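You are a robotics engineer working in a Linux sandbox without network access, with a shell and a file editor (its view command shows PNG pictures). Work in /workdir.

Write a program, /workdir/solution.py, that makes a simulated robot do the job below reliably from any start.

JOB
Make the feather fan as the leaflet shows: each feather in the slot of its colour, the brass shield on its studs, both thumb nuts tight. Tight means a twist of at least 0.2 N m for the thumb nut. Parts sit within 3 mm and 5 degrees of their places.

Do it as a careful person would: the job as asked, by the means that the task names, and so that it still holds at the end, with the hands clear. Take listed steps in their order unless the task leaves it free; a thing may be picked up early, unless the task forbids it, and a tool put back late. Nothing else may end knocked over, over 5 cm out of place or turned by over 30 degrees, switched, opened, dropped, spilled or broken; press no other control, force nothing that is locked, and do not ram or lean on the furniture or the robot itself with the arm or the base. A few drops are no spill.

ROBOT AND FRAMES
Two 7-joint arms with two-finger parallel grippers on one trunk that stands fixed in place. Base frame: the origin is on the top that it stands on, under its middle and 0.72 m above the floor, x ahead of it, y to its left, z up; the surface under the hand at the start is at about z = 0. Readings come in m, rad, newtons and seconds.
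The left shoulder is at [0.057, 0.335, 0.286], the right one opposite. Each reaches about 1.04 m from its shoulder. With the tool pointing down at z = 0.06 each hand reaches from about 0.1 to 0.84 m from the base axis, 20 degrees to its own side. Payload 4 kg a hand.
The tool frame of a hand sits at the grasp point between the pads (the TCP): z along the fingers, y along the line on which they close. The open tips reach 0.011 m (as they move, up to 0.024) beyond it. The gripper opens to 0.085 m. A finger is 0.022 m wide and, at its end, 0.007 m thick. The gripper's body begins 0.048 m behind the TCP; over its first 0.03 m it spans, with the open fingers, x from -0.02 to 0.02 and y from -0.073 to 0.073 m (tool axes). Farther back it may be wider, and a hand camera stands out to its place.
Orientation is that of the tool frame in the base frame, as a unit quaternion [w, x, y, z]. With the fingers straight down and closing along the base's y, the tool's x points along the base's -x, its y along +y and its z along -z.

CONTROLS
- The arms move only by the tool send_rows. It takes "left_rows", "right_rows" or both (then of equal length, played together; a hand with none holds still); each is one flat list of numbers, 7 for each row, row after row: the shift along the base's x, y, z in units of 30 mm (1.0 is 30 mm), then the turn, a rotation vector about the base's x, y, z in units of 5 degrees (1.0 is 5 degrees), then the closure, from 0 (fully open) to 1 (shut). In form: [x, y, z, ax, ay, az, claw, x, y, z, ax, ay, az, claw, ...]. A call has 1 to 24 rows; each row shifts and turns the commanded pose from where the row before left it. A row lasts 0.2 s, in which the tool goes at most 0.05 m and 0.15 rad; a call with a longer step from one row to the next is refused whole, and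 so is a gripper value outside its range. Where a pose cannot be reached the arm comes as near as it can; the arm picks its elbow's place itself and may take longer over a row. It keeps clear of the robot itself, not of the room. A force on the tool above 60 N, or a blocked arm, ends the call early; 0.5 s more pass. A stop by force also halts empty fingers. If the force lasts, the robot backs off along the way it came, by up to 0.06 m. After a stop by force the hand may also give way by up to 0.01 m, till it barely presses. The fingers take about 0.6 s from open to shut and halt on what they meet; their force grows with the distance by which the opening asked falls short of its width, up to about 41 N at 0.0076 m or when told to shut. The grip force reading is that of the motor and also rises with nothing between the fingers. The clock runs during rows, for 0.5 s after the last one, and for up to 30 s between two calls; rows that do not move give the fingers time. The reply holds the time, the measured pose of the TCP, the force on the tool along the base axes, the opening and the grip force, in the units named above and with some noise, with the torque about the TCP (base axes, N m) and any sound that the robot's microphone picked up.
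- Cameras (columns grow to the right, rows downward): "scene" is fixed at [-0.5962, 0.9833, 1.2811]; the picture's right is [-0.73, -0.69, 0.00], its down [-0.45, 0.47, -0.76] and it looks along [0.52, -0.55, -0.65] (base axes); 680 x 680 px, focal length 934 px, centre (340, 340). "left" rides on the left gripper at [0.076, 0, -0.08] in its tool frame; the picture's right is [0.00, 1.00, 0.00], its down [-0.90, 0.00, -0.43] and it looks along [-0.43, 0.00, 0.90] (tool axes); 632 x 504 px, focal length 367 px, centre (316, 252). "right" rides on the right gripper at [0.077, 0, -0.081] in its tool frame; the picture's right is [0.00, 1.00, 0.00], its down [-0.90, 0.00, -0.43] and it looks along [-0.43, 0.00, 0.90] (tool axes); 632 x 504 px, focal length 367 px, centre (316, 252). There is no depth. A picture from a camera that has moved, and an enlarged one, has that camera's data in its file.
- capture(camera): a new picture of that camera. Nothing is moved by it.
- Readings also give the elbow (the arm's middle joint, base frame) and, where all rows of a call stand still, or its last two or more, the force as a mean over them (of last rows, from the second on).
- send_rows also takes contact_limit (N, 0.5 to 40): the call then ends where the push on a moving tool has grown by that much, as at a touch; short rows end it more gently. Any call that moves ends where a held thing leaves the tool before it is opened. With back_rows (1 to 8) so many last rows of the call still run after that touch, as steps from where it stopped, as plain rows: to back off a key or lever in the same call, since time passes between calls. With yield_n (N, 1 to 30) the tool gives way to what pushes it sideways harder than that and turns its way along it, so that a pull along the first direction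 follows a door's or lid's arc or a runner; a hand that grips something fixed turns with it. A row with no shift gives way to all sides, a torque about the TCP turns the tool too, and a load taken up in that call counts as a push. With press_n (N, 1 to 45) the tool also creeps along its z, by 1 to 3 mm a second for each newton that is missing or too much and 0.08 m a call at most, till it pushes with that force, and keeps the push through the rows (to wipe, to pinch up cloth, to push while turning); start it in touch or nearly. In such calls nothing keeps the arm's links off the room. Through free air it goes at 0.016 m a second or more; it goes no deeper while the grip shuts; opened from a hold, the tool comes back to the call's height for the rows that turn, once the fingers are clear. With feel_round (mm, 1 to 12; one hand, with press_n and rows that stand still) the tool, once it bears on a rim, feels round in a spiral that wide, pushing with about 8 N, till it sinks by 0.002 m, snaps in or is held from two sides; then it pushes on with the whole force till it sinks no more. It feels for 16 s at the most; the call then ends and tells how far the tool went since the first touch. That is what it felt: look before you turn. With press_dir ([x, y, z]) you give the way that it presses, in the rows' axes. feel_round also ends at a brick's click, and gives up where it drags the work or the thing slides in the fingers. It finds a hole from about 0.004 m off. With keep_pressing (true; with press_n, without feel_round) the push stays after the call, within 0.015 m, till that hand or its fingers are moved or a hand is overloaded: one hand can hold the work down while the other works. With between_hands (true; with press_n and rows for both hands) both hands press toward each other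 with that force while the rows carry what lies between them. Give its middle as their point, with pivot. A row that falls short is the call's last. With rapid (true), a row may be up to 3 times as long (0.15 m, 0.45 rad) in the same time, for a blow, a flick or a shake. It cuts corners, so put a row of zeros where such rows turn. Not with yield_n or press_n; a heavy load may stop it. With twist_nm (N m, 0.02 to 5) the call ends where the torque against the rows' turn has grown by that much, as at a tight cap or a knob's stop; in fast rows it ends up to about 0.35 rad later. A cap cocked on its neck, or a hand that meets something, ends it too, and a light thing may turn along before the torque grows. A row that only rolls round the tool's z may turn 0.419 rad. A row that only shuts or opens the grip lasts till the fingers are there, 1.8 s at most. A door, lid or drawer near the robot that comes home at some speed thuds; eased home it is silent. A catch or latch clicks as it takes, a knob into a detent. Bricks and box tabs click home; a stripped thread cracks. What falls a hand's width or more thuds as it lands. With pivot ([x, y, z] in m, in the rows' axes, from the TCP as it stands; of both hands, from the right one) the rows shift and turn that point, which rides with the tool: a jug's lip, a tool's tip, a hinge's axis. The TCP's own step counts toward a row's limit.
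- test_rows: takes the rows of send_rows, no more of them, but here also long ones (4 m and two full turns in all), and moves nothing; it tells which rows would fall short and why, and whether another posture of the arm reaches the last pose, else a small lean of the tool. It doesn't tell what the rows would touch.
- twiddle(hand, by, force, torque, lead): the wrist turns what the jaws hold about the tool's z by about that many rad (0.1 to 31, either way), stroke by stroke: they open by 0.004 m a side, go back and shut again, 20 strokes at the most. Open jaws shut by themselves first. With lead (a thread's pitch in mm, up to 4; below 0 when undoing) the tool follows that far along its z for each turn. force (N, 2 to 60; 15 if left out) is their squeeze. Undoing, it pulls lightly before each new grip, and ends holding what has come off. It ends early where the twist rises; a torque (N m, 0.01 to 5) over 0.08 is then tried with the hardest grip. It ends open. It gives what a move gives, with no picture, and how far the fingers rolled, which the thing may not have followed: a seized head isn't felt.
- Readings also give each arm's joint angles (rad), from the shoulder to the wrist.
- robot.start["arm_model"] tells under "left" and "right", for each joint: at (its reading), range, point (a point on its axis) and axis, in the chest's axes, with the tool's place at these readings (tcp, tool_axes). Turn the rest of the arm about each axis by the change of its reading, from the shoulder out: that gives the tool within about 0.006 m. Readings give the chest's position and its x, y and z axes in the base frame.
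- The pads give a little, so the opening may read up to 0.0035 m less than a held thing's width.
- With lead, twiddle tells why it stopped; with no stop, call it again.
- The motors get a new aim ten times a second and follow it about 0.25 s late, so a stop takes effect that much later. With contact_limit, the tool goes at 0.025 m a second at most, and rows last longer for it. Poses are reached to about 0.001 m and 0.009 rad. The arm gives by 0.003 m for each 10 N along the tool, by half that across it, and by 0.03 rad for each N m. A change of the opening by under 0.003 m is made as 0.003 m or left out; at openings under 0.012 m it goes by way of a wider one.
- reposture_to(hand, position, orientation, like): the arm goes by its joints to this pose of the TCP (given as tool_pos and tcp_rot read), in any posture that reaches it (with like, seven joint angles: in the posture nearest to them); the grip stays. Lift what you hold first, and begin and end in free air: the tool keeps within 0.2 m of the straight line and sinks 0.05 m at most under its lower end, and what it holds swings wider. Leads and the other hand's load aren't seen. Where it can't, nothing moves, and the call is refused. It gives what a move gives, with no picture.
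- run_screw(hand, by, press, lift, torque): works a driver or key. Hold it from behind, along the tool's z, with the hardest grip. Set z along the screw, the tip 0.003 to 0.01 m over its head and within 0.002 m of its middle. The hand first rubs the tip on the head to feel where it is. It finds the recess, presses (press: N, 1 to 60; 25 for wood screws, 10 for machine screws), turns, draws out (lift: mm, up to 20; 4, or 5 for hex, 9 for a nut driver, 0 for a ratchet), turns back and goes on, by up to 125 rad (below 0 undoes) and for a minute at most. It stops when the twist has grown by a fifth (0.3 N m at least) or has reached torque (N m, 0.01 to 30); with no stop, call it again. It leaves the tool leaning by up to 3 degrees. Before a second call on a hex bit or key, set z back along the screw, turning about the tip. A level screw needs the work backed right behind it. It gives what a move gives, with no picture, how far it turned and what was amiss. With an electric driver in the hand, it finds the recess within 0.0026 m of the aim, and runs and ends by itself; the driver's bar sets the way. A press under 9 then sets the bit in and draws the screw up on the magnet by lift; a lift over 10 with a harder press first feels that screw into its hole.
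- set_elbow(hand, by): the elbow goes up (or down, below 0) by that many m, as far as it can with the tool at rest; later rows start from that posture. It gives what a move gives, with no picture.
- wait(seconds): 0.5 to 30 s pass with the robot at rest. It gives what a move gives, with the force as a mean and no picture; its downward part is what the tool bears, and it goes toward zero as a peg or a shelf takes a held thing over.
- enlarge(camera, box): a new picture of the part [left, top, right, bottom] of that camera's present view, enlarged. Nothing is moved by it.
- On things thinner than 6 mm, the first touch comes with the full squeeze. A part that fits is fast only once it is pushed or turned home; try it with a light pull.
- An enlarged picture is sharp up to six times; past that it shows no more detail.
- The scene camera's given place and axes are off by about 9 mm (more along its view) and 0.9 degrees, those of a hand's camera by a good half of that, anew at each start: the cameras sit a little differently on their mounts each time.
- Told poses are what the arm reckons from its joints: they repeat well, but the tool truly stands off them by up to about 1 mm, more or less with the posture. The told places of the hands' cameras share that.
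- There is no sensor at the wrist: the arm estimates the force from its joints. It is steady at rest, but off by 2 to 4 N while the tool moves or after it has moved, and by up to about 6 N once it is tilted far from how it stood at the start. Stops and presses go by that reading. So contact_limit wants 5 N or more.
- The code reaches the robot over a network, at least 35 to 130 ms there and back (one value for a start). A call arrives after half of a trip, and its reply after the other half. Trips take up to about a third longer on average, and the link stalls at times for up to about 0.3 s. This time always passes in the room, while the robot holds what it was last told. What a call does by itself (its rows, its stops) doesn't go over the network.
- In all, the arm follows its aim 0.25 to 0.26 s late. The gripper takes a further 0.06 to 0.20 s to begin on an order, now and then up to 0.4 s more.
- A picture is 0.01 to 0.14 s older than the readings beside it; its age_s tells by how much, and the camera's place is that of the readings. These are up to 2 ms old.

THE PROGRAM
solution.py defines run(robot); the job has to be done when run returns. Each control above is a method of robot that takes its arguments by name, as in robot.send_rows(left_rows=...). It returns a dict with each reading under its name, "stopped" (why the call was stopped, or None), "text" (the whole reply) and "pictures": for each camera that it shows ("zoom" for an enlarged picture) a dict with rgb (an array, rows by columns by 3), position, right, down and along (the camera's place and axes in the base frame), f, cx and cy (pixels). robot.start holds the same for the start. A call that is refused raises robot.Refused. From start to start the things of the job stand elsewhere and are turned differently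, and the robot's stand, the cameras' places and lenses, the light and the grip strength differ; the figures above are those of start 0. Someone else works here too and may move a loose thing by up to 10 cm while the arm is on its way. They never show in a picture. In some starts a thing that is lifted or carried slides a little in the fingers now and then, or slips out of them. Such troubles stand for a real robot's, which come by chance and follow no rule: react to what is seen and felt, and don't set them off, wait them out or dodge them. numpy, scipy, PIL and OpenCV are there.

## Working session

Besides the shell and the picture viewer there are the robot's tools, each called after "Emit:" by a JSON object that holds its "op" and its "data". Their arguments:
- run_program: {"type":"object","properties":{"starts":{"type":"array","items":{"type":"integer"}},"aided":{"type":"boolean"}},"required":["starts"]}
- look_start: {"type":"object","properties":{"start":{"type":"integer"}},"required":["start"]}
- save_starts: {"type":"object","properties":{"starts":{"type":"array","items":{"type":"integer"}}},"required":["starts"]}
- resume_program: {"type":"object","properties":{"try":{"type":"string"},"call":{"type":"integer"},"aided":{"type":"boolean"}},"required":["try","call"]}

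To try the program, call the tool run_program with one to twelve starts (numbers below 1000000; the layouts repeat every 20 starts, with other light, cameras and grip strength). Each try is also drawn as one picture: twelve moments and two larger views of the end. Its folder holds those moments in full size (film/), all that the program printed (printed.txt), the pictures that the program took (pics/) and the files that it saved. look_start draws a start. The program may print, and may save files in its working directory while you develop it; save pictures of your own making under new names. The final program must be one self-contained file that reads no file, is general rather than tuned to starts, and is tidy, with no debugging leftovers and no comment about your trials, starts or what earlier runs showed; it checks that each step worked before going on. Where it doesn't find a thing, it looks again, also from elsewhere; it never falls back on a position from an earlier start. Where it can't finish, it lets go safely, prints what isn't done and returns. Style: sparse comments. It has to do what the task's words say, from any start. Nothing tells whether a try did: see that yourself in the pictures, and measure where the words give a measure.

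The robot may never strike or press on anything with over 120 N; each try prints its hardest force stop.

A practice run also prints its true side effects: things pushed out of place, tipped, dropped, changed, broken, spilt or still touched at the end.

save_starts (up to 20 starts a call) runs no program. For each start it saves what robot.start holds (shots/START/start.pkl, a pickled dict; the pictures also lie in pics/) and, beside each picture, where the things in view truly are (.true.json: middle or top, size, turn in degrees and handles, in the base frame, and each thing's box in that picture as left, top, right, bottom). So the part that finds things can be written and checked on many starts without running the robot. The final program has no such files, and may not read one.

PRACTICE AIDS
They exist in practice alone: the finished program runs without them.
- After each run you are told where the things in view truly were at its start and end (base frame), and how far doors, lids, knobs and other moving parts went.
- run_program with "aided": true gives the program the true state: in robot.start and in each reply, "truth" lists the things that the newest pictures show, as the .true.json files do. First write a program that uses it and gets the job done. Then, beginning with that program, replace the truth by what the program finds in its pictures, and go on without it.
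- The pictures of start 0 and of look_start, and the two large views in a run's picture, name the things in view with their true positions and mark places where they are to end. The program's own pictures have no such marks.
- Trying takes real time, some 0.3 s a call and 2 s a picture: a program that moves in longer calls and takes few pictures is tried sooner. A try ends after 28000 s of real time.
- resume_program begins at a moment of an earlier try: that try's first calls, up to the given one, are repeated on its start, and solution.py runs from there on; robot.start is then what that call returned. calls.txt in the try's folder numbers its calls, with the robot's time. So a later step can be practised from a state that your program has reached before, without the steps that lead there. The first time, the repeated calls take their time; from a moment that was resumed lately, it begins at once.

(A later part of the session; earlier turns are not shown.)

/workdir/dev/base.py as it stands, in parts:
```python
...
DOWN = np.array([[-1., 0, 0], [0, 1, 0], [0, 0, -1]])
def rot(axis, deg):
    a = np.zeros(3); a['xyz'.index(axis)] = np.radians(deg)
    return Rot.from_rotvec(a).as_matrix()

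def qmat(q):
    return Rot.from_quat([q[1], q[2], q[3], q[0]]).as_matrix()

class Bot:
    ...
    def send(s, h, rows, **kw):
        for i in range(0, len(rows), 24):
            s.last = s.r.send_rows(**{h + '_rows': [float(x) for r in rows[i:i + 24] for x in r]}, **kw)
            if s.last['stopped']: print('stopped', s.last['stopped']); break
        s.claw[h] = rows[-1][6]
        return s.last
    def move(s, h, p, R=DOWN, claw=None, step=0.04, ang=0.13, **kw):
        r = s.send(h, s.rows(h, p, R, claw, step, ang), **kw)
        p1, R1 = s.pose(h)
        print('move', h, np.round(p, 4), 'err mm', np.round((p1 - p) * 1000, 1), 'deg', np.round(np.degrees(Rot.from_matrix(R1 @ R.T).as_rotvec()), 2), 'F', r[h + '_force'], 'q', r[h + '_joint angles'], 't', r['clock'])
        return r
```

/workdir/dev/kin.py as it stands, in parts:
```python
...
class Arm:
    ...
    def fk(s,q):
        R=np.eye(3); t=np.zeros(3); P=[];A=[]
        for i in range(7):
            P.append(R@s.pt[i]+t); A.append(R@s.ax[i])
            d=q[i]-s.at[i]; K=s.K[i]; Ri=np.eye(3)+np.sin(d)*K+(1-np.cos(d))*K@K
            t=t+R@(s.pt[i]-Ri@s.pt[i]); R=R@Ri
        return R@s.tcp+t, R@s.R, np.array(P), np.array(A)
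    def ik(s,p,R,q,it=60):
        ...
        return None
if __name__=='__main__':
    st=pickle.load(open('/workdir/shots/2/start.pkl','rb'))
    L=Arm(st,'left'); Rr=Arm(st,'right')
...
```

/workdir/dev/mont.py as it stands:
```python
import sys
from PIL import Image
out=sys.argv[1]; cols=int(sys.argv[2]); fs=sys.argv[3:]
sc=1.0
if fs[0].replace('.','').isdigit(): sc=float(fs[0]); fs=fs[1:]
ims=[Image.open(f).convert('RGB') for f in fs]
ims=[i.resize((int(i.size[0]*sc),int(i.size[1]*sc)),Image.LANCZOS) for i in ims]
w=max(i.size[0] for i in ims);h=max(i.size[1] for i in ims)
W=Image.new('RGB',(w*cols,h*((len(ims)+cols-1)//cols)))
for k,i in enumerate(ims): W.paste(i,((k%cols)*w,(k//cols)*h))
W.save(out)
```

```bash
cd /workdir/dev; cat > reach.py <<'EOF'
from kin import *
st=pickle.load(open('/workdir/shots/2/start.pkl','rb'))
ARM={h:Arm(st,h) for h in ('left','right')}
def grasp(u,a,th):
    th=np.radians(th); z=np.sin(th)*a-np.cos(th)*u; x=-np.cos(th)*a-np.sin(th)*u
    return np.c_[x,np.cross(z,x),z]
def segd(a,b,c,d):
    s=np.linspace(0,1,12)[:,None]
    A=a+(b-a)*s; t=np.clip(((A-c)@(d-c))/((d-c)@(d-c)),0,1)[:,None]
    return np.linalg.norm(A-(c+(d-c)*t),axis=1).min()
def clear(h,q):
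    p,R,P,A=ARM[h].fk(q)
    caps=[(P[1],P[3]),(P[3],P[5]),(P[5],p-0.10*R[:,2])]
    o=-1 if h=='left' else 1
    other=(np.array([0.06,0.33*o,0]),np.array([0.06,0.33*o,0.6]))
    own=(np.array([0.06,-0.33*o,0]),np.array([0.06,-0.33*o,0.29]))
    pole=(np.array([0,0,0.]),np.array([-0.05,0,0.9]))
    d=min(min(segd(*c,*other),segd(*c,*pole)+0.02) for c in caps)
    d=min(d,segd(*caps[2],*own))
    return d-0.10, P[3]
rng=np.random.default_rng(0)
def sols(h,p,R,n=25):
    out=[]
    for i in range(n):
        q=ARM[h].ik(p,R,rng.uniform(ARM[h].lim[:,0],ARM[h].lim[:,1])*0.7+np.array([0,0,0,0.5,0,0,0]))
        if q is None: continue
        c,e=clear(h,q)
        m=np.minimum(q-ARM[h].lim[:,0],ARM[h].lim[:,1]-q)
        if e[2]>0.3: out.append((min(c/0.05*0.2,m[[1,3,5]].min()),c,m[[1,3,5]].min(),q))
    out.sort(key=lambda x:-x[0]); return out
def rep(h,p,R):
    s=sols(h,p,R)
    return '   --     ' if not s else '%4.0f/%.2f '%(s[0][1]*1000,s[0][2])
if __name__=='__main__':
  for th in (35,45):
    for h in ('left','right'):
        print(h,th,'psi:',[ps for ps in range(-180,180,30)])
        for nm,c,ph in [('rackR f1',(0.3,-0.235,0.05),0),('rackR f3',(0.3,-0.359,0.05),0),('rackR b2',(0.38,-0.327,0.05),0),('front+36',(0.325,0.085+0.053,0.085),36),('front0',(0.325,0.085,0.1),0),('front-36',(0.325,0.085-0.053,0.085),-36),
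            ('rackL f1',(0.3,0.265,0.05),0),('rackL f3',(0.3,0.389,0.05),0),('back+45',(0.355,0.085+0.064,0.075),45),('back-45',(0.355,0.085-0.064,0.075),-45)]:
            Rp=rot('x',-ph); line=''
            for ps in range(-180,180,30):
                R=Rp@grasp(np.array([0,0,1.]),rot('z',ps)@np.array([1.,0,0]),th)
                line+=rep(h,np.array(c)-0.014*R[:,2],R)
            print('%-9s'%nm,line,flush=True)
EOF
time python3 reach.py
```

```text
left 35 psi: [-180, -150, -120, -90, -60, -30, 0, 30, 60, 90, 120, 150]
rackR f1   214/0.40  203/0.90  212/0.97  189/0.71  156/0.63  102/0.80   10/1.14  -21/0.68    --        --        --        --     
rackR f3     --      197/0.42  174/1.06  143/0.98   93/1.05    2/1.19  -38/0.43    --        --        --        --        --     
rackR b2     --        --      241/0.95  227/1.16  179/1.03   86/0.85   35/0.81    --        --        --        --        --     
front+36   258/0.71  240/0.63  211/0.46  165/0.22    --        --        --        --       59/0.09  225/0.36  249/0.56  261/0.69 
front0     253/0.74  263/0.74  252/0.45  181/0.15    --        --      101/0.11  105/0.41  183/0.67  181/0.72  188/0.61  235/0.59 
front-36   214/0.21  251/0.58  258/0.85  257/0.60  174/0.47  110/0.52  119/0.49   68/0.41   38/0.32   49/0.03    --        --     
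rackL f1   212/0.63  198/0.54  173/0.36  140/0.11    --        --        --        --       32/0.11  173/0.36  199/0.54  212/0.64 
rackL f3   211/0.63  210/0.63  196/0.53  170/0.35  137/0.10    --        --        --        --       72/0.12  173/0.37  198/0.54 
back+45    263/0.81  262/0.77  236/0.62  195/0.40  129/0.11    --        --        --       61/0.04  227/0.33  262/0.58  263/0.75 
back-45      --      236/0.37  237/0.79  264/0.82  208/0.67  155/0.71   97/0.64   66/0.23   41/0.17    --        --        --     
right 35 psi: [-180, -150, -120, -90, -60, -30, 0, 30, 60, 90, 120, 150]
rackR f1   220/0.66  179/0.67  212/0.59  189/0.43  156/0.20    --        --        --        --      140/0.08  175/0.34  203/0.54 
rackR f3   207/0.62  178/0.56  131/0.40   48/0.17    --        --        --        --      122/0.02  158/0.28  186/0.48  203/0.60 
rackR b2   264/0.78  264/0.82  178/0.68  131/0.44  179/0.14    --        --        --      176/0.13  226/0.43  257/0.68  263/0.83 
front+36     --        --        --        --        --        2/0.01  -13/0.63   53/0.42  139/0.76  224/0.90  209/0.73  209/0.22 
front0     247/0.59  203/0.28  153/0.18  101/0.34   92/0.57   85/0.48  101/0.63  105/0.36  183/0.26  256/0.40  264/0.69  264/1.01 
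front-36   264/0.87  264/0.94  263/0.89  257/0.74  174/0.51  110/0.23    --        --        --      171/0.16  262/0.45  263/0.70 
rackL f1   182/0.18    --        --        --        --      -16/0.29  -15/0.59   76/0.84  140/0.68  173/0.78  199/1.03  212/0.89 
rackL f3     --        --        --        --        --        --      -37/0.39  -14/1.05   78/1.01  140/1.13  173/0.85    --     
back+45      --        --        --        --        --        --       10/0.07   47/0.70  129/0.87  214/0.71  183/0.43    --     
back-45    263/0.92  264/0.93  264/0.83  264/0.64  127/0.36  155/0.11    --        --      108/0.03  197/0.31  263/0.58  263/0.79 
left 45 psi: [-180, -150, -120, -90, -60, -30, 0, 30, 60, 90, 120, 150]
rackR f1   190/0.07  238/0.94  225/0.92  197/0.57  124/0.49   88/0.71   -4/0.68  -54/0.15    --        --        --        --     
rackR f3     --      196/0.36  183/0.82  145/0.95   93/0.90   -5/0.82  -79/0.43    --        --        --        --        --     
rackR b2     --        --      243/1.00  231/1.01  179/0.88   69/1.08   -9/0.87    --        --        --        --        --     
front+36   254/0.78  253/0.78  218/0.57  165/0.30    --        --        --        --      177/0.15  238/0.46  264/0.70  264/0.81 
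front0     264/0.57  264/0.82  252/0.48  168/0.11    --        --       62/0.05   68/0.42  161/0.67  176/0.52  183/0.40  258/0.37 
front-36   240/0.10  253/0.57  261/0.79  259/0.47  159/0.29   66/0.37   71/0.51   51/0.46   59/0.16    --        --        --     
rackL f1   227/0.75  211/0.67  180/0.46  141/0.17    --        --        --        --      132/0.18  181/0.45  211/0.66  227/0.76 
rackL f3   226/0.75  225/0.75  208/0.65  178/0.44  138/0.16    --        --        --        --       57/0.19  181/0.47  210/0.66 
back+45    255/0.71  263/0.74  243/0.76  195/0.49  112/0.14    --        --        --       58/0.07  246/0.41  263/0.70  254/0.81 
back-45      --      254/0.37  256/0.89  264/0.68  181/0.49  104/0.53  101/0.46   45/0.31   42/0.08    --        --        --     
right 45 psi: [-180, -150, -120, -90, -60, -30, 0, 30, 60, 90, 120, 150]
rackR f1   234/0.76  238/0.73  189/0.72  197/0.54  124/0.27    --        --        --        --      140/0.12  181/0.43  215/0.66 
rackR f3   222/0.75  208/0.69  183/0.50   61/0.24    --        --        --        --      122/0.07  164/0.38  197/0.60  217/0.74 
rackR b2   253/0.51  252/0.66  208/0.79  231/0.51  179/0.17    --        --        --      176/0.15  229/0.50  261/0.80  254/0.66 
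front+36     --        --        --        --        --      -33/0.00  -32/0.09   64/0.51  133/0.77  238/0.92  232/0.89  225/0.28 
front0     256/0.43  216/0.02    --       94/0.08   58/0.22   47/0.63   63/0.59   68/0.24  167/0.10  226/0.29  263/0.67  264/0.94 
front-36   253/0.89  264/0.77  238/0.84  210/0.88  159/0.62   66/0.30    --        --        --      168/0.21  263/0.55  264/0.84 
rackL f1     --        --        --        --        --      -48/0.14  -34/0.35   76/0.53  132/0.57  181/0.66  211/1.00  227/0.89 
rackL f3     --        --        --        --        --        --      -80/0.37  -30/0.95   45/0.99  141/1.06  181/0.97    --     
back+45      --        --        --        --        --        --      -31/0.56   39/0.88  141/0.71  240/0.92  212/0.61    --     
back-45    264/0.85  264/0.82  261/0.98  262/0.78  181/0.49  104/0.17    --        --       87/0.07  196/0.39  263/0.71  264/0.80 /workdir/dev/kin.py:30: RuntimeWarning: divide by zero encountered in scalar divide
  dq*=min(1,0.4/np.abs(dq).max())

real	1m45.033s
user	1m42.467s
sys	0m0.089s
```

```bash
cd /workdir; cat >> dev/base.py <<'EOF'

def grasp(psi, th, phi=0):
    u = np.array([0, 0, 1.]); a = rot('z', psi) @ np.array([1., 0, 0])
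    th = np.radians(th); z = np.sin(th) * a - np.cos(th) * u; x = -np.cos(th) * a - np.sin(th) * u
    return rot('x', -phi) @ np.c_[x, np.cross(z, x), z]

def quat(R):
    q = Rot.from_matrix(R).as_quat(); return [float(q[3]), float(q[0]), float(q[1]), float(q[2])]

import pickle
class Log:
    def __init__(s, b): s.b = b; s.n = 0
    def shot(s, cam, tag, box=None):
        r = s.b.r.capture(camera=cam) if box is None else s.b.r.enlarge(camera=cam, box=[int(v) for v in box])
        p = list(r['pictures'].values())[0]
        pickle.dump(dict(pic=p, read={k: v for k, v in s.b.last.items() if k not in ('pictures',)}, cam=cam, truth=r.get('truth')), open(f'shot_{s.n:03d}_{tag}.pkl', 'wb')); s.n += 1
        return p
def project(p, X):
    d = np.array(X) - p['position']; z = d @ p['along']
    return np.stack([p['cx'] + p['f'] * (d @ p['right']) / z, p['cy'] + p['f'] * (d @ p['down']) / z], -1)
EOF
cat dev/base.py > solution.py; cat >> solution.py <<'EOF'

def look(b, h, target, dist, R):
    cam = np.array(target) - dist * (R @ np.array([-0.43, 0, 0.903]))
    return b.move(h, cam - R @ np.array([0.076, 0, -0.08]), R)

def still(b, h, n=2):
    return b.send(h, [[0, 0, 0, 0, 0, 0, b.claw[h]]] * n)

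def run(robot):
    b = Bot(robot); L = Log(b)
    C = [0.33, 0.085, 0.07]
    b.move('right', [0.35, -0.3, 0.35])
    b.move('left', [0.40, 0.085, 0.3])
    for psi, th, d, off in [(0, 0, 0.2, (0, 0)), (0, -20, 0.17, (0, 0)), (0, -20, 0.17, (0.04, 0.06)), (0, -20, 0.17, (-0.04, -0.06)), (45, -10, 0.2, (0, 0)), (90, -10, 0.2, (0, 0)), (90, 10, 0.2, (0, 0)), (135, 0, 0.2, (0, 0)), (180, -20, 0.17, (0, 0)), (180, 15, 0.2, (0, 0))]:
        look(b, 'left', np.array(C) + [off[0], off[1], 0], d, grasp(psi, th)); still(b, 'left')
        p = L.shot('left', 'arch')
        if off == (0, 0): L.shot('left', 'archz', [158, 126, 474, 378])
    b.move('left', [0.40, 0.085, 0.3], grasp(180, 15))
    R = grasp(180, 40)
    b.move('left', [0.46, 0.357, 0.3], R)
    b.move('left', [0.44, 0.357, 0.14], R); still(b, 'left')
    L.shot('left', 'back')
    b.move('left', [0.42, 0.357, 0.09], R); still(b, 'left')
    p = L.shot('left', 'back')
    u, v = project(p, [0.38, 0.357, 0.05])
    L.shot('left', 'backz', [u - 80, v - 64, u + 80, v + 64])
    R = grasp(180, 60)
    b.move('left', [0.42, 0.357, 0.09], R); still(b, 'left')
    p = L.shot('left', 'back')
    u, v = project(p, [0.38, 0.357, 0.05])
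    L.shot('left', 'backz', [u - 80, v - 64, u + 80, v + 64])
    L.shot('scene', 'scene')
EOF
```

```text
(no output)
```

Emit:
{"op": "run_program", "data": {"starts": [2], "aided": true}}

```text
start 2: the program ran to its end; ended at 48 s after 54 calls; force stops 0; side effects: none; picture: runs/005_start2/film.png
truly, at the start (base frame, m): marble fan foot middle [0.31, 0.085, 0.045], turned -90.0 degrees; red feather middle [0.3, 0.389, 0.098], turned -90.0 degrees; green feather middle [0.38, 0.419, 0.098], turned -90.0 degrees; brown feather middle [0.3, 0.265, 0.098], turned -90.0 degrees; brown feather middle [0.38, 0.295, 0.098], turned -90.0 degrees; green feather middle [0.38, 0.357, 0.098], turned -90.0 degrees; red feather middle [0.3, 0.327, 0.098], turned -90.0 degrees; yellow feather middle [0.38, -0.265, 0.076], turned -90.0 degrees; blue feather middle [0.3, -0.235, 0.076], turned -90.0 degrees; white feather middle [0.38, -0.327, 0.076], turned -90.0 degrees; blue feather middle [0.3, -0.359, 0.076], turned -90.0 degrees; yellow feather middle [0.3, -0.297, 0.076], turned -90.0 degrees; brass shield middle [0.215, -0.29, 0.044], turned -90.0 degrees; thumb nut middle [0.215, 0.27, 0.016], turned -90.0 degrees; thumb nut middle [0.215, 0.34, 0.016], turned -90.0 degrees; feather fan leaflet middle [0.606, -0.282, 0.133], turned -90.0 degrees
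truly, at the end (base frame, m): marble fan foot middle [0.31, 0.085, 0.045], turned -90.0 degrees; red feather middle [0.3, 0.389, 0.098], turned -90.0 degrees; green feather middle [0.38, 0.419, 0.098], turned -90.0 degrees; brown feather middle [0.3, 0.265, 0.098], turned -90.0 degrees; brown feather middle [0.38, 0.295, 0.098], turned -90.0 degrees; green feather middle [0.38, 0.357, 0.098], turned -90.0 degrees; red feather middle [0.3, 0.327, 0.098], turned -90.0 degrees; yellow feather middle [0.38, -0.265, 0.076], turned -90.0 degrees; blue feather middle [0.3, -0.235, 0.076], turned -90.0 degrees; white feather middle [0.38, -0.327, 0.076], turned -90.0 degrees; blue feather middle [0.3, -0.359, 0.076], turned -90.0 degrees; yellow feather middle [0.3, -0.297, 0.076], turned -90.0 degrees; brass shield middle [0.215, -0.29, 0.044], turned -90.0 degrees; thumb nut middle [0.215, 0.27, 0.016], turned -90.0 degrees; thumb nut middle [0.215, 0.34, 0.016], turned -90.0 degrees; blue duster middle [0.587, 0.42, 0.018], its own corners [[0.578, 0.432, 0.001], [0.553, 0.339, 0.001], [0.671, 0.401, 0.001], [0.606, 0.533, 0.001]], 28% lying open
 0.3  ] err mm [0.1 1.1 0.3] deg [ 0.   -0.23  0.  ] F [-1.9, 2.0, 2.6] q [-0.124, 0.513, -1.18, 1.532, 0.48, 1.415, 2.058] t 4.7
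move left [0.32   0.085  0.1706] err mm [ 0.3 -0.8  0.7] deg [-0.11  0.23  0.  ] F [-1.4, 1.4, 0.4] q [-0.026, 0.536, -1.098, 1.97, 0.569, 0.99, 1.792] t 6.8
move left [0.3579 0.085  0.1381] err mm [-0.5 -0.2 -0.9] deg [-0.13  0.15 -0.09] F [-1.2, 4.2, 1.7] q [-0.054, 0.869, -1.052, 1.669, 0.482, 1.251, 2.035] t 9.4
move left [0.3979 0.145  0.1381] err mm [0.6 0.2 0.1] deg [0.13 0.39 0.09] F [-2.2, 0.3, 1.0] q [-0.19, 0.883, -1.047, 1.63, 0.51, 1.323, 2.173] t 11.9
move left [0.3179 0.025  0.1381] err mm [-0.6 -0.6 -0.1] deg [-0.25  0.04 -0.07] F [-2.4, 2.3, 1.5] q [0.105, 0.864, -1.044, 1.663, 0.452, 1.203, 1.906] t 15.2
move left [0.3354 0.0904 0.1708] err mm [ 0.6  1.1 -0.4] deg [ 0.07 -0.03  0.2 ] F [-2.8, 1.0, 0.6] q [-0.103, 0.504, -0.935, 1.941, 0.288, 0.906, 1.405] t 18.3
move left [0.33   0.0926 0.1708] err mm [-0.4 -0.5  0.4] deg [ 0.1  -0.14  0.26] F [-0.1, 0.8, 1.5] q [0.016, 0.328, -0.728, 2.08, 0.134, 0.703, 0.766] t 21.6
move left [0.33   0.0577 0.1673] err mm [-0.3  0.4 -0. ] deg [-0.02  0.42 -0.21] F [-0.5, -0.8, 2.4] q [0.483, 0.504, -0.56, 1.791, 0.391, 1.105, 0.36] t 24.3
move left [0.3371 0.0779 0.1706] err mm [-0.5 -0.8 -1.1] deg [ 0.21 -0.09  0.23] F [-2.0, 0.8, 1.6] q [0.424, 0.365, -0.41, 1.939, 0.188, 0.876, -0.15] t 28.3
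move left [0.3021 0.085  0.1381] err mm [ 0.3 -0.6  0.8] deg [-0.05 -0.04 -0.36] F [-1.4, 0.0, 1.4] q [1.271, 0.258, 0.257, 2.309, 0.546, 0.454, -1.499] t 32.0
move left [0.3657 0.085  0.1646] err mm [-0.6  0.1  0.8] deg [-0.34  0.06  0.04] F [-1.6, 1.0, 0.3] q [0.459, 0.517, -0.148, 1.703, -0.086, 1.143, -0.553] t 35.3
move left [0.4   0.085 0.3  ] err mm [-0.1  0.4 -0.4] deg [0.13 0.06 0.1 ] F [-1.3, -0.2, 0.0] q [0.438, 0.447, -0.138, 1.344, -0.08, 1.576, -0.562] t 38.0
move left [0.46  0.357 0.3  ] err mm [ -3.6 -17.1  -0.3] deg [-0.   -1.83  0.  ] F [-2.7, 1.5, 1.4] q [-0.019, 0.724, 0.0, 1.031, 0.014, 2.051, 0.021] t 40.0
move left [0.44  0.357 0.14 ] err mm [-0.6 -0.3 -0.1] deg [ 0.22 -0.01 -0.08] F [-3.9, 2.6, 1.0] q [-0.044, 0.869, 0.005, 1.312, 0.031, 1.658, 0.04] t 41.6
move left [0.42  0.357 0.09 ] err mm [ 0.4 -0.1 -0.7] deg [-0.04  0.13 -0.11] F [-3.2, 0.9, 1.5] q [-0.049, 0.913, 0.002, 1.421, 0.031, 1.508, 0.042] t 43.8
move left [0.42  0.357 0.09 ] err mm [ 0.  -0.1  0.5] deg [0.02 0.1  0.26] F [-3.5, 1.1, 0.9] q [-0.038, 1.175, 0.017, 1.096, 0.03, 1.918, 0.044] t 46.5
```

```bash
cd /workdir/runs/005_start2; ls . pics | tr '\n' ' '; cd pics; python3 /workdir/dev/mont.py /workdir/pics/m.png 3 $(ls *.png | tail -6)
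```

```text
.: calls.txt film film.png pics printed.txt shot_000_arch.pkl shot_001_archz.pkl shot_002_arch.pkl shot_003_archz.pkl shot_004_arch.pkl shot_005_arch.pkl shot_006_arch.pkl shot_007_archz.pkl shot_008_arch.pkl shot_009_archz.pkl shot_010_arch.pkl shot_011_archz.pkl shot_012_arch.pkl shot_013_archz.pkl shot_014_arch.pkl shot_015_archz.pkl shot_016_arch.pkl shot_017_archz.pkl shot_018_back.pkl shot_019_back.pkl shot_020_backz.pkl shot_021_back.pkl shot_022_backz.pkl shot_023_scene.pkl solution.py  pics: 000_left.json 000_left.png 000_right.json 000_right.png 000_scene.json 000_scene.png 006_left.json 006_left.png 007_zoom.json 007_zoom.png 010_left.json 010_left.png 011_zoom.json 011_zoom.png 015_left.json 015_left.png 018_left.json 018_left.png 022_left.json 022_left.png 023_zoom.json 023_zoom.png 026_left.json 026_left.png 027_zoom.json 027_zoom.png 031_left.json 031_left.png 032_zoom.json 032_zoom.png 036_left.json 036_left.png 037_zoom.json 037_zoom.png 040_left.json 040_left.png 041_zoom.json 041_zoom.png 045_left.json 045_left.png 046_zoom.json 046_zoom.png 052_left.json 052_left.png 055_left.json 055_left.png 056_zoom.json 056_zoom.png 060_left.json 060_left.png 061_zoom.json 061_zoom.png 062_scene.json 062_scene.png 
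```

View /workdir/pics/m.png

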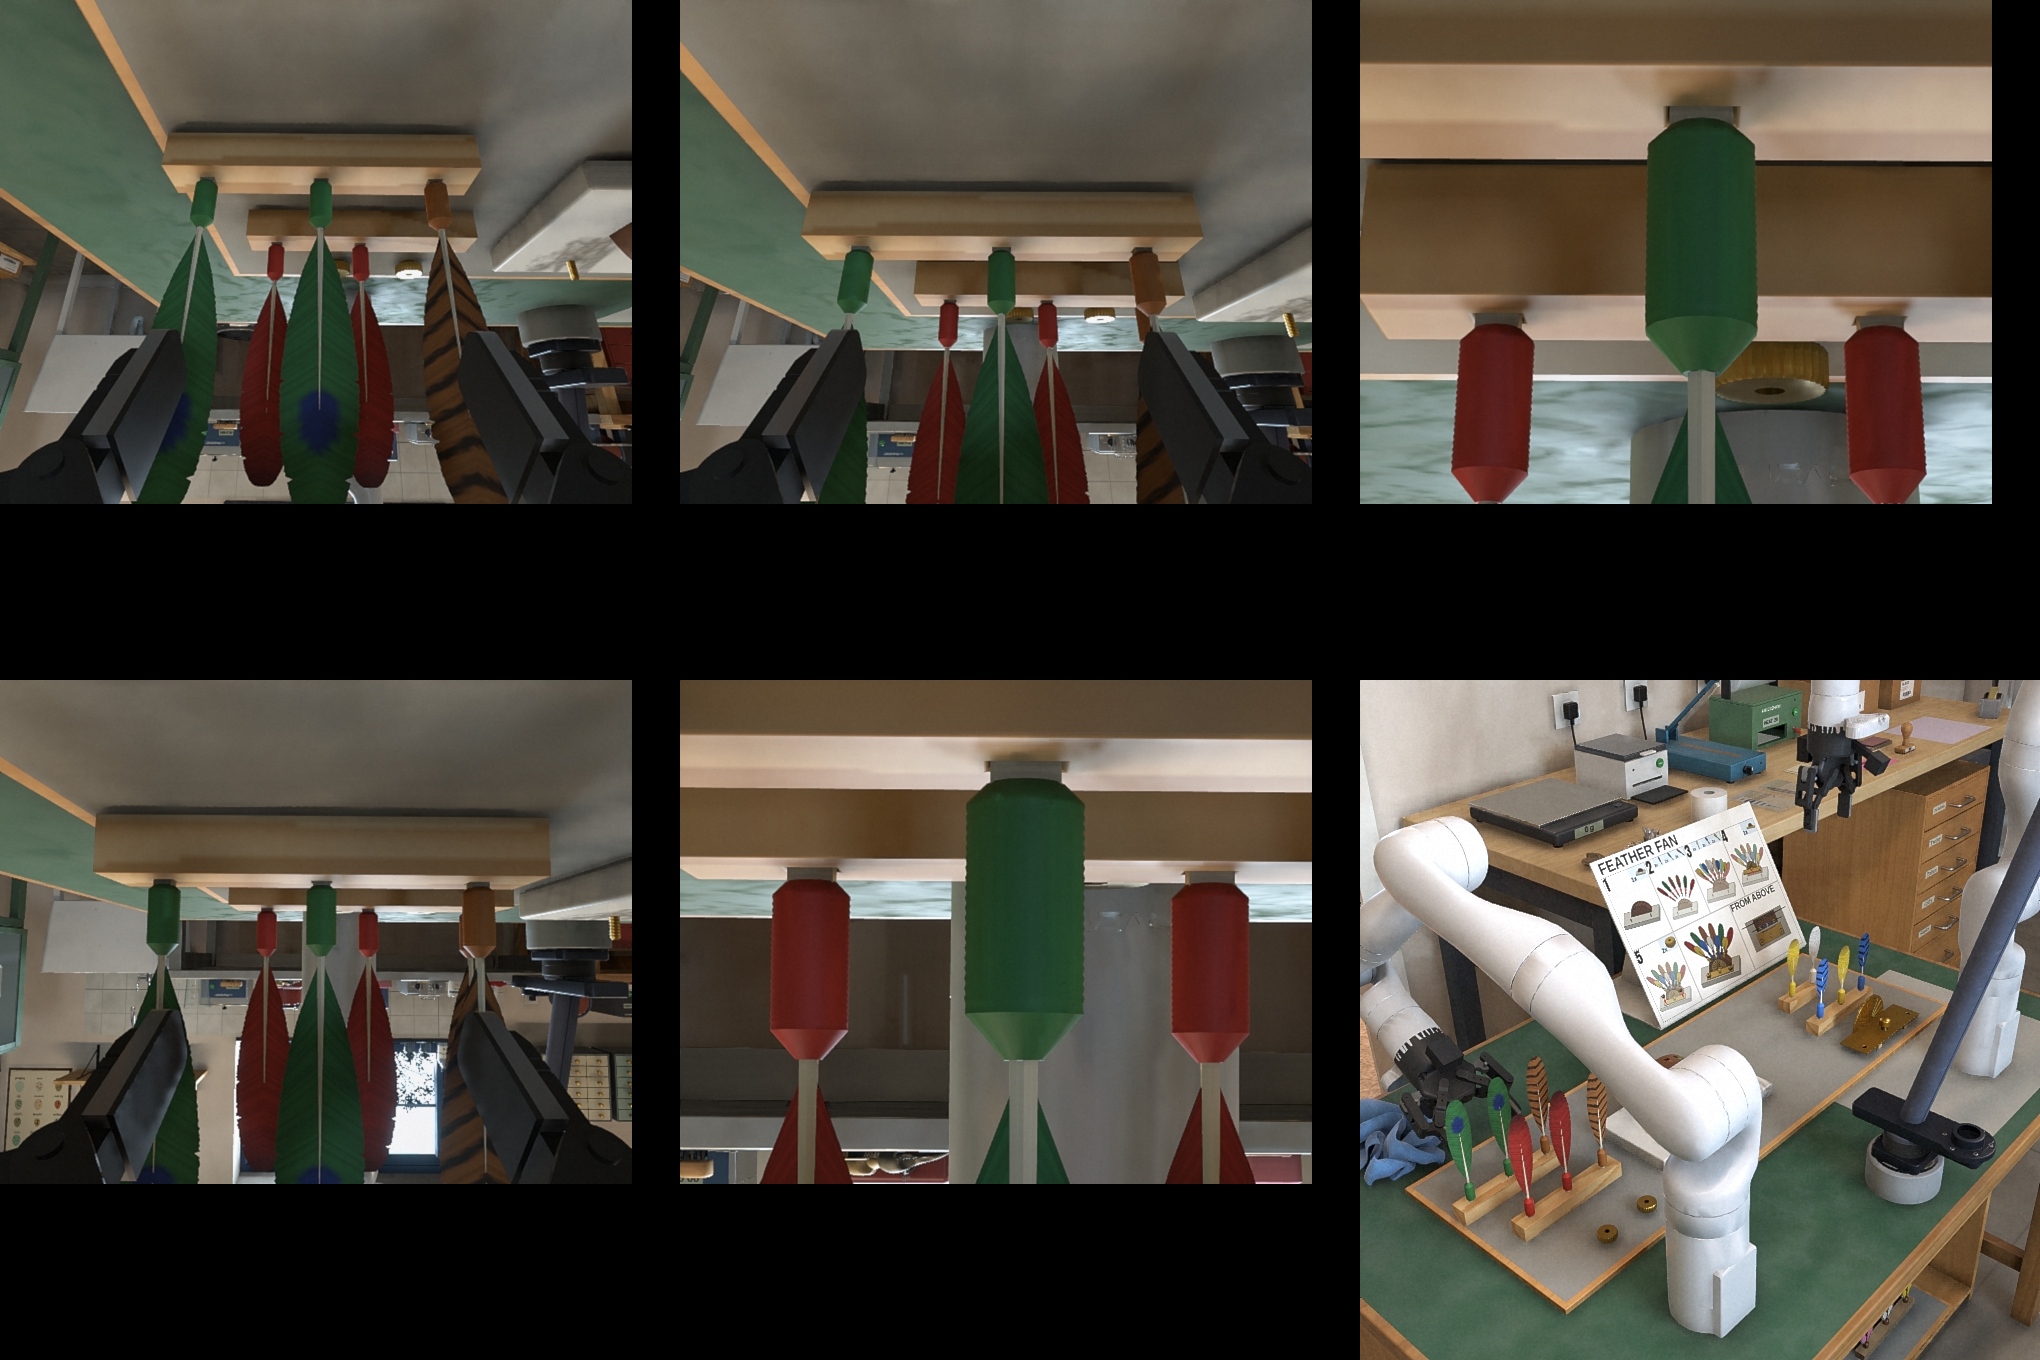

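```bash
cd /workdir/runs/005_start2/pics; python3 /workdir/dev/mont.py /workdir/pics/m.png 4 0.75 007_zoom.png 011_zoom.png 023_zoom.png 027_zoom.png 032_zoom.png 037_zoom.png 041_zoom.png 046_zoom.png
```

```text
(no output)
```

View /workdir/pics/m.png

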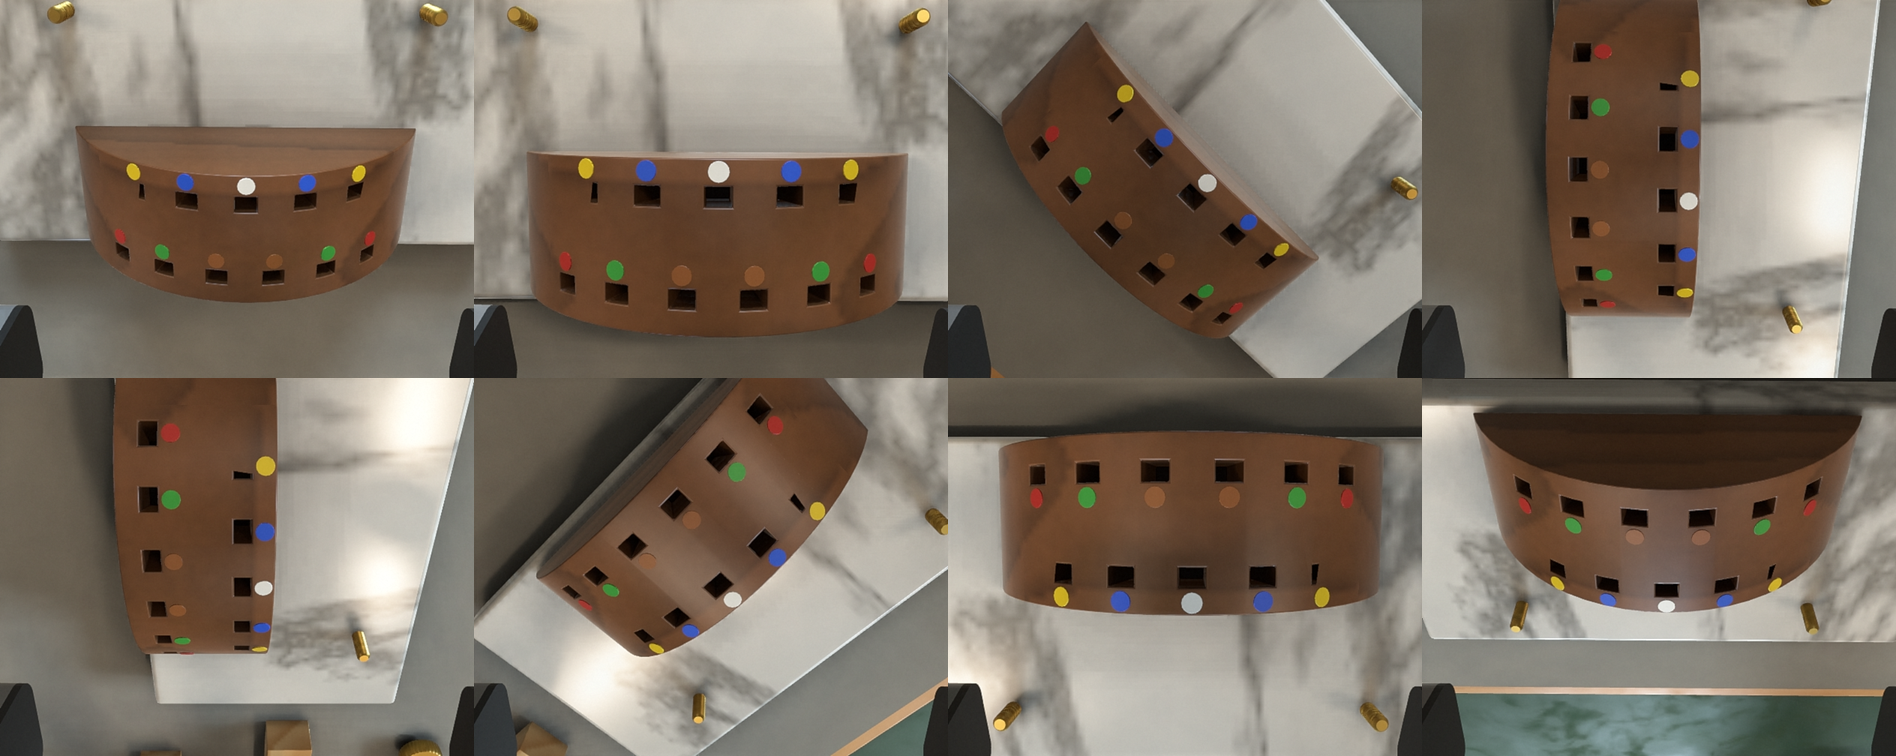

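```bash
cd /workdir/dev; cat > ba.py <<'EOF'
import pickle,glob,cv2,numpy as np
from base import *
from scipy.optimize import least_squares
np.set_printoptions(precision=4,suppress=True,linewidth=160)
S=[pickle.load(open(f,'rb')) for f in sorted(glob.glob('../runs/005_start2/shot_*arch*.pkl'))]
def blobs(rgb):
    hsv=cv2.cvtColor(rgb,cv2.COLOR_RGB2HSV).astype(int);H,Sa,V=hsv[...,0],hsv[...,1],hsv[...,2]
    M={'y':(H>20)&(H<35)&(Sa>150)&(V>120),'b':(H>105)&(H<125)&(Sa>100)&(V>70),'g':(H>45)&(H<75)&(Sa>110)&(V>80),'r':((H<4)|(H>175))&(Sa>150)&(V>90),'w':(Sa<50)&(V>140)}
    out={}
    for k,m in M.items():
        n,l,st,c=cv2.connectedComponentsWithStats(m.astype(np.uint8))
        out[k]=[c[i]+0.5 for i in range(1,n) if 25<st[i,4]<1500 and st[i,4]>0.55*st[i,2]*st[i,3]]
    return out
dots=[('y',-34,.319),('b',-17,.319),('w',0,.319),('b',17,.319),('y',34,.319),('r',-43,.349),('g',-26,.349),('g',26,.349),('r',43,.349)]
X0=np.array([[x,0.085+0.075*np.sin(np.radians(a)),0.006+0.075*np.cos(np.radians(a))] for c,a,x in dots])
obs=[]
for i,s in enumerate(S):
    B=blobs(s['pic']['rgb']); uv=project(s['pic'],X0)
    for j,(c,a,x) in enumerate(dots):
        if not B[c]: continue
        d=np.linalg.norm(np.array(B[c])-uv[j],axis=1)
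        if d.min()<s['pic']['f']*0.07: obs.append((i,j,B[c][d.argmin()]))
print(len(obs))
def cam(p,x):
    R=np.c_[p['right'],p['down'],p['along']]
    return p['position']+R@x[:3], R@Rot.from_rotvec(x[3:6]).as_matrix()
def res(x,full):
    X=x[10:].reshape(-1,3); r=[]
    for i,j,uv in obs:
        p=S[i]['pic']; c,R=cam(p,x); d=R.T@(X[j]-c); n=d[:2]/d[2]
        if full: n=n*(1+x[6]+x[7]*(n@n))
        r+=list((n*p['f']+[p['cx'],p['cy']]-uv)*367/p['f'])
    return np.r_[r,x[6:10]*1e-3]
for full in (0,1):
    o=least_squares(res,np.r_[np.zeros(10),X0.ravel()],args=(full,),loss='soft_l1',f_scale=0.5,x_scale=0.01)
    print('cam',o.x[:3]*1000,np.degrees(o.x[3:6]),o.x[6:8],'rms',np.sqrt(np.mean(o.fun**2)),np.median(abs(o.fun)))
    X=o.x[10:].reshape(-1,3);print(X)
    f=least_squares(lambda c:np.hypot(X[:,1]-c[0],X[:,2]-c[1])-c[2],[0.085,0,0.075]).x
    print(f,np.degrees(np.arctan2(X[:,1]-f[0],X[:,2]-f[1])))
    r=o.fun[:-4].reshape(-1,2)
    for i in range(len(S)):
        k=[n for n,ob in enumerate(obs) if ob[0]==i]; print(i,len(k),r[k].mean(0),r[k].std(0))
    if full==0: pickle.dump(o.x,open('cal2.pkl','wb'))
for s in S[:3]:
    p=s['pic'];rd=s['read'];R=qmat(rd['left_tcp_rot']);print(R.T@(p['position']-rd['left_tool_pos']),R.T@p['right'],R.T@p['along'])
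EOF
python3 ba.py
```

```text
148
cam [-2.1458 -1.7857  3.9163] [-0.2081 -0.1199 -0.4324] [0. 0.] rms 1.0711423831957014 0.1918083318338556
[[0.3222 0.0449 0.0706]
 [0.3222 0.0642 0.0793]
 [0.3221 0.0849 0.0822]
 [0.3221 0.1056 0.0793]
 [0.3221 0.1249 0.0706]
 [0.3523 0.0365 0.0646]
 [0.3523 0.0543 0.0757]
 [0.3522 0.1156 0.0757]
 [0.3521 0.1333 0.0646]]
[0.0849 0.007  0.0752] [-32.1311 -16.0306  -0.0288  15.99    32.1121 -40.0013 -24.0118  24.0128  39.968 ]
0 9 [-0.2452 -0.0722] [0.1477 0.0737]
1 9 [-0.3054 -0.0399] [0.0866 0.077 ]
2 9 [0.1423 0.0984] [0.1069 0.1005]
3 9 [-0.2358  1.0334] [1.0339 2.5698]
4 8 [-0.0662  0.3162] [0.144  0.0835]
5 7 [-0.1164  0.3887] [0.1575 0.0821]
6 8 [ 0.2367 -0.2239] [0.0731 0.0303]
7 9 [ 0.2602 -0.2372] [0.0678 0.0433]
8 8 [0.2315 0.1461] [0.0768 0.0916]
9 9 [0.2239 0.2222] [0.0422 0.0819]
10 7 [-0.0196 -0.2723] [0.0722 0.0724]
11 8 [-0.02   -0.2551] [0.1012 0.0781]
12 7 [ 0.235  -0.0615] [0.1748 0.0588]
13 7 [ 0.0798 -0.0871] [0.0668 0.0955]
14 9 [-0.1476 -0.3373] [0.1072 0.0658]
15 9 [-0.148  -0.3509] [0.1205 0.0619]
16 7 [-0.1861  0.5224] [0.1495 0.3204]
17 9 [-0.2911  1.9756] [0.4748 4.8385]
cam [-2.1536 -1.8974  2.6314] [-0.2455 -0.1162 -0.4321] [ 0.0081 -0.0016] rms 1.0727497207919068 0.18349413713749957
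[[0.3222 0.045  0.0707]
 [0.3222 0.0642 0.0793]
 [0.3221 0.0849 0.0822]
 [0.3222 0.1056 0.0793]
 [0.3221 0.1248 0.0706]
 [0.3523 0.0366 0.0646]
 [0.3523 0.0543 0.0757]
 [0.3522 0.1155 0.0757]
 [0.3521 0.1332 0.0647]]
[0.0849 0.0071 0.0751] [-32.1408 -16.0343  -0.0138  16.0237  32.1591 -40.0284 -24.0258  24.0603  40.0234]
0 9 [-0.2439 -0.0744] [0.1935 0.0797]
1 9 [-0.3041 -0.0421] [0.1284 0.0861]
2 9 [0.1386 0.1023] [0.0969 0.0963]
3 9 [-0.2394  1.0373] [1.0291 2.5804]
4 8 [-0.0731  0.3044] [0.0886 0.0858]
5 7 [-0.1082  0.4018] [0.1673 0.0888]
6 8 [ 0.2303 -0.2429] [0.0688 0.0443]
7 9 [ 0.258  -0.2494] [0.0483 0.0595]
8 8 [0.229  0.1291] [0.076  0.0644]
9 9 [0.2162 0.2117] [0.0437 0.0565]
10 7 [-0.0227 -0.248 ] [0.0716 0.0673]
11 8 [-0.0214 -0.2303] [0.1003 0.0779]
12 7 [ 0.2273 -0.0606] [0.1571 0.0607]
13 7 [ 0.0721 -0.0862] [0.0434 0.0886]
14 9 [-0.147  -0.3315] [0.1296 0.0753]
15 9 [-0.1471 -0.345 ] [0.1439 0.0693]
16 7 [-0.1871  0.5237] [0.1108 0.3287]
17 9 [-0.2893  1.9775] [0.4722 4.8468]
[ 0.0771  0.     -0.0818] [ 0.0015  1.     -0.0016] [-0.4308  0.0021  0.9025]
[ 0.0771  0.     -0.0818] [ 0.0015  1.     -0.0016] [-0.4308  0.0021  0.9025]
[ 0.0771 -0.0003 -0.0816] [ 0.0012  1.     -0.0016] [-0.4307  0.002   0.9026]
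```

```bash
cd /workdir/dev; cat > rect.py <<'EOF'
import pickle,glob,cv2,numpy as np
from base import *
def fix(p,x):
    R=np.c_[p['right'],p['down'],p['along']]; q=dict(p)
    q['position']=p['position']+R@x[:3]; R=R@Rot.from_rotvec(x[3:6]).as_matrix()
    q['right'],q['down'],q['along']=R.T; return q
def warp(p,X):
    uv=project(p,X).astype(np.float32)-0.5
    return cv2.remap(p['rgb'],uv[...,0],uv[...,1],cv2.INTER_CUBIC)
def plane(p,o,a,b,ra,rb,s=10,grid=5):
    A=np.arange(ra[0]*s,ra[1]*s)/s; B=np.arange(rb[0]*s,rb[1]*s)/s
    X=np.array(o)+A[None,:,None]*np.array(a)/1000+B[:,None,None]*np.array(b)/1000
    return ticks(warp(p,X).copy(),ra,rb,s,grid)
def ticks(im,ra,rb,s,grid=5):
    o=im.copy()
    for t in range(int(np.ceil(ra[0]/grid))*grid,int(ra[1]),grid):
        cv2.line(o,(int((t-ra[0])*s),0),(int((t-ra[0])*s),im.shape[0]),(0,255,255),1)
    for t in range(int(np.ceil(rb[0]/grid))*grid,int(rb[1]),grid):
        cv2.line(o,(0,int((t-rb[0])*s)),(im.shape[1],int((t-rb[0])*s)),(0,255,255),1)
    im=cv2.addWeighted(im,0.7,o,0.3,0)
    g2=grid*2
    for t in range(int(np.ceil(ra[0]/g2))*g2,int(ra[1]),g2): cv2.putText(im,str(t),(int((t-ra[0])*s)+2,12),0,0.4,(255,255,0),1)
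    for t in range(int(np.ceil(rb[0]/g2))*g2,int(rb[1]),g2): cv2.putText(im,str(t),(2,int((t-rb[0])*s)-2),0,0.4,(255,255,0),1)
    return im
def save(f,im): cv2.imwrite('/workdir/pics/'+f,im[...,::-1])
def load(pat): return [pickle.load(open(f,'rb')) for f in sorted(glob.glob(pat))]
if __name__=='__main__':
    x=pickle.load(open('cal2.pkl','rb'))
    S=load('../runs/005_start2/shot_*.pkl')
    p=fix(S[3]['pic'],x)
    a=np.arange(-700,700)/10/74.5; b=np.arange(3130,3750)/1e4
    X=np.stack(np.broadcast_arrays(b[:,None],0.0849+0.0745*np.sin(a)[None],0.007+0.0745*np.cos(a)[None]),-1)
    im=ticks(warp(p,X).copy(),(-70,70),(313,375),10)
    im2=plane(fix(S[22]['pic'],x),[0.38,0.357,0],[0,-1,0],[0,0,-1],(-20,20),(-80,-18))
    im3=plane(fix(S[18]['pic'],x),[0.38,0.357,0],[0,-1,0],[0,0,-1],(-70,80),(-190,-35),4)
    im4=plane(fix(S[0]['pic'],x),[0.319,0.085,0],[0,1,0],[0,0,-1],(-80,20),(-90,0),4)
    im4=np.pad(im4,((0,620-im4.shape[0]),(0,0),(0,0)))
    save('m.png',np.vstack([im,np.hstack([im2,im3,im4])]))
EOF
python3 rect.py
```

```text
(no output)
```

View /workdir/pics/m.png

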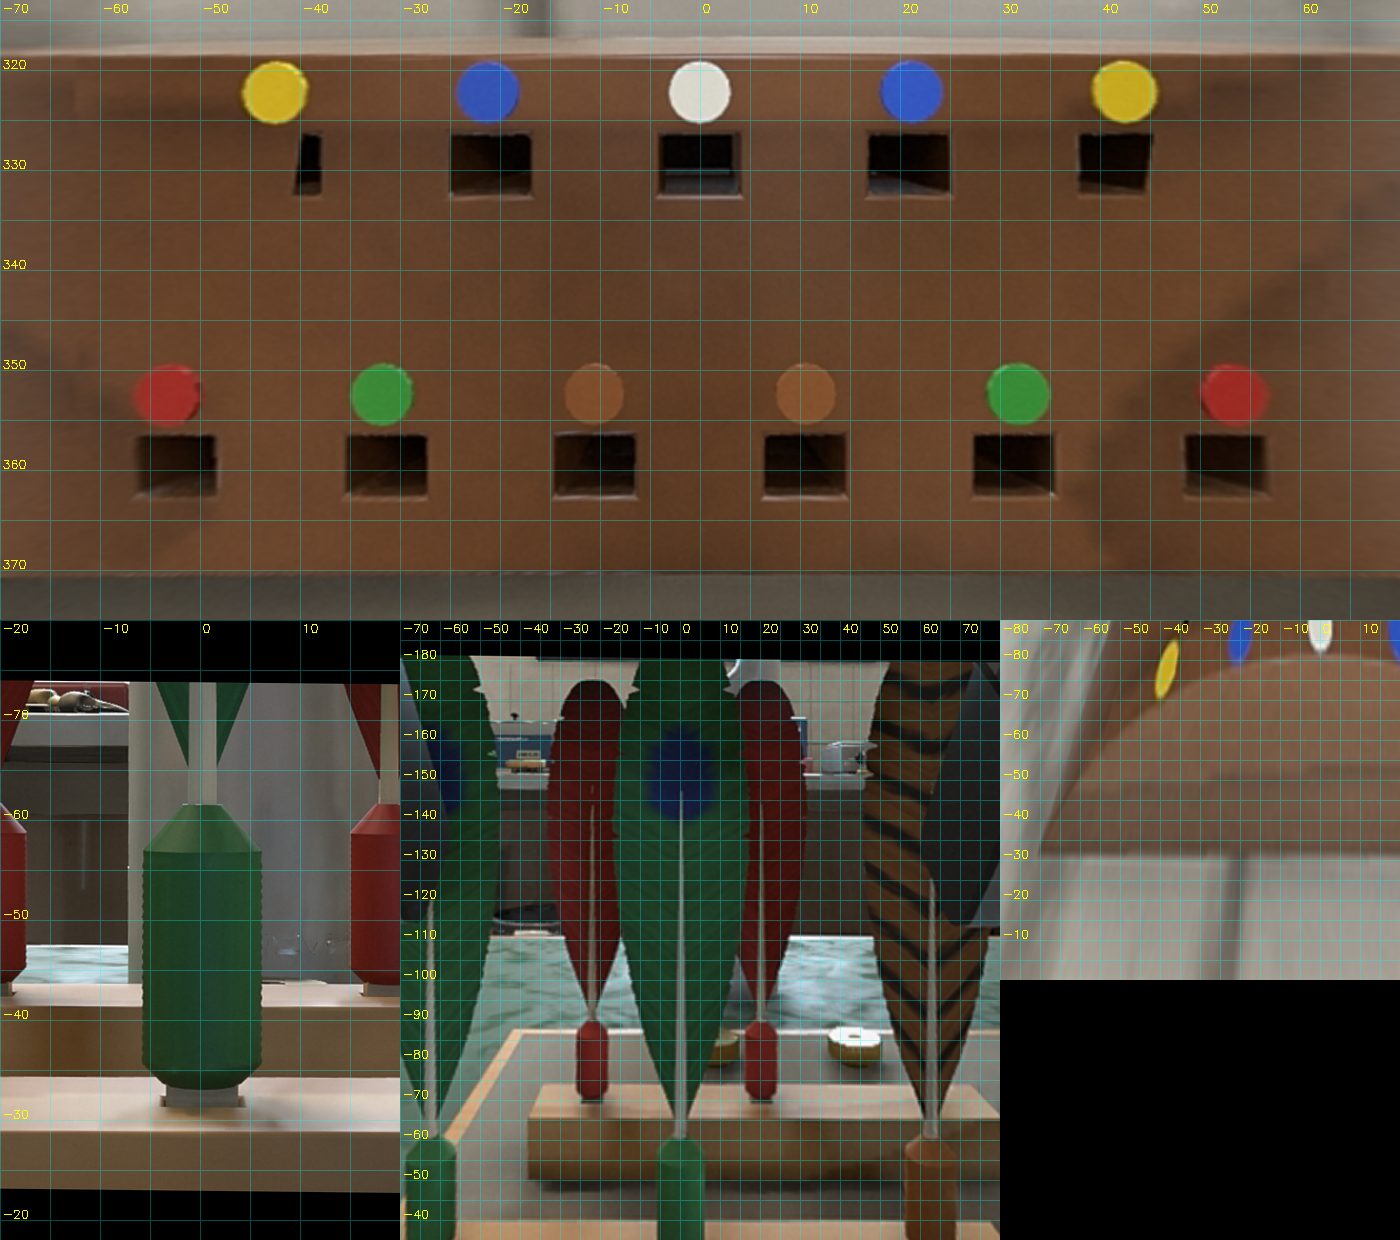

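```bash
cd /workdir; cat >> dev/base.py <<'EOF'

def look(b, h, target, dist, R):
    cam = np.array(target) - dist * (R @ np.array([-0.43, 0, 0.903]))
    return b.move(h, cam - R @ np.array([0.076, 0, -0.08]), R)

def still(b, h, n=2):
    return b.send(h, [[0, 0, 0, 0, 0, 0, b.claw[h]]] * n)

def grip(b, h, c):
    r = b.send(h, [[0, 0, 0, 0, 0, 0, c]])
    print('grip', c, r[h + '_opening'], r[h + '_grasp_force'], r[h + '_force'], r['clock']); return r
EOF
cat dev/base.py > solution.py; cat >> solution.py <<'EOF'

def run(robot):
    b = Bot(robot); L = Log(b)
    b.move('right', [0.35, -0.25, 0.35])
    b.move('left', [0.40, 0.2, 0.33], DOWN)
    b.move('right', [0.40, -0.05, 0.40], grasp(90, 65)); still(b, 'right')
    for c in (0.2, 0.4, 0.6, 0.7, 0.8, 0.85, 0.9):
        grip(b, 'left', c)
    grip(b, 'left', 0.85)
    L.shot('right', 'gripper'); L.shot('left', 'self')
    b.move('left', [0.40, 0.2, 0.33], grasp(90, 0)); still(b, 'left')
    L.shot('right', 'gripper')
    grip(b, 'left', 0.68)
    L.shot('right', 'gripper')
    b.move('left', [0.40, 0.2, 0.33], grasp(170, 0))
    b.move('left', [0.40, 0.2, 0.33], grasp(180, 0)); still(b, 'left')
    L.shot('right', 'gripper')
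    R = grasp(180, 35)
    g = np.array([0.38, 0.295, 0.050]) - 0.015 * R[:, 2]
    b.move('left', g - 0.17 * R[:, 2], R)
    b.move('left', g - 0.04 * R[:, 2], R); still(b, 'left')
    L.shot('left', 'pre')
    b.move('left', g, R, step=0.01); still(b, 'left')
    L.shot('left', 'at')
    grip(b, 'left', 0.9); grip(b, 'left', 1.0)
    L.shot('left', 'held')
    b.move('left', g + [0, 0, 0.04], R, step=0.008); still(b, 'left')
    p = L.shot('left', 'lift')
    u, v = project(p, [0.38, 0.295, 0.075])
    L.shot('left', 'liftz', [u - 120, v - 96, u + 120, v + 96])
    b.move('left', g + [0, 0, 0.2], R)
    b.move('left', [0.40, 0.1, 0.2], R)
    b.move('right', [0.40, -0.05, 0.28], grasp(90, 65)); still(b, 'right')
    p = L.shot('right', 'side')
    u, v = project(p, [0.39, 0.1, 0.18])
    L.shot('right', 'sidez', [u - 80, v - 64, u + 80, v + 64])
    print(b.last['text']); print([t for t in b.last['truth'] if 'brown' in t['name']])
EOF
```

```text
(no output)
```

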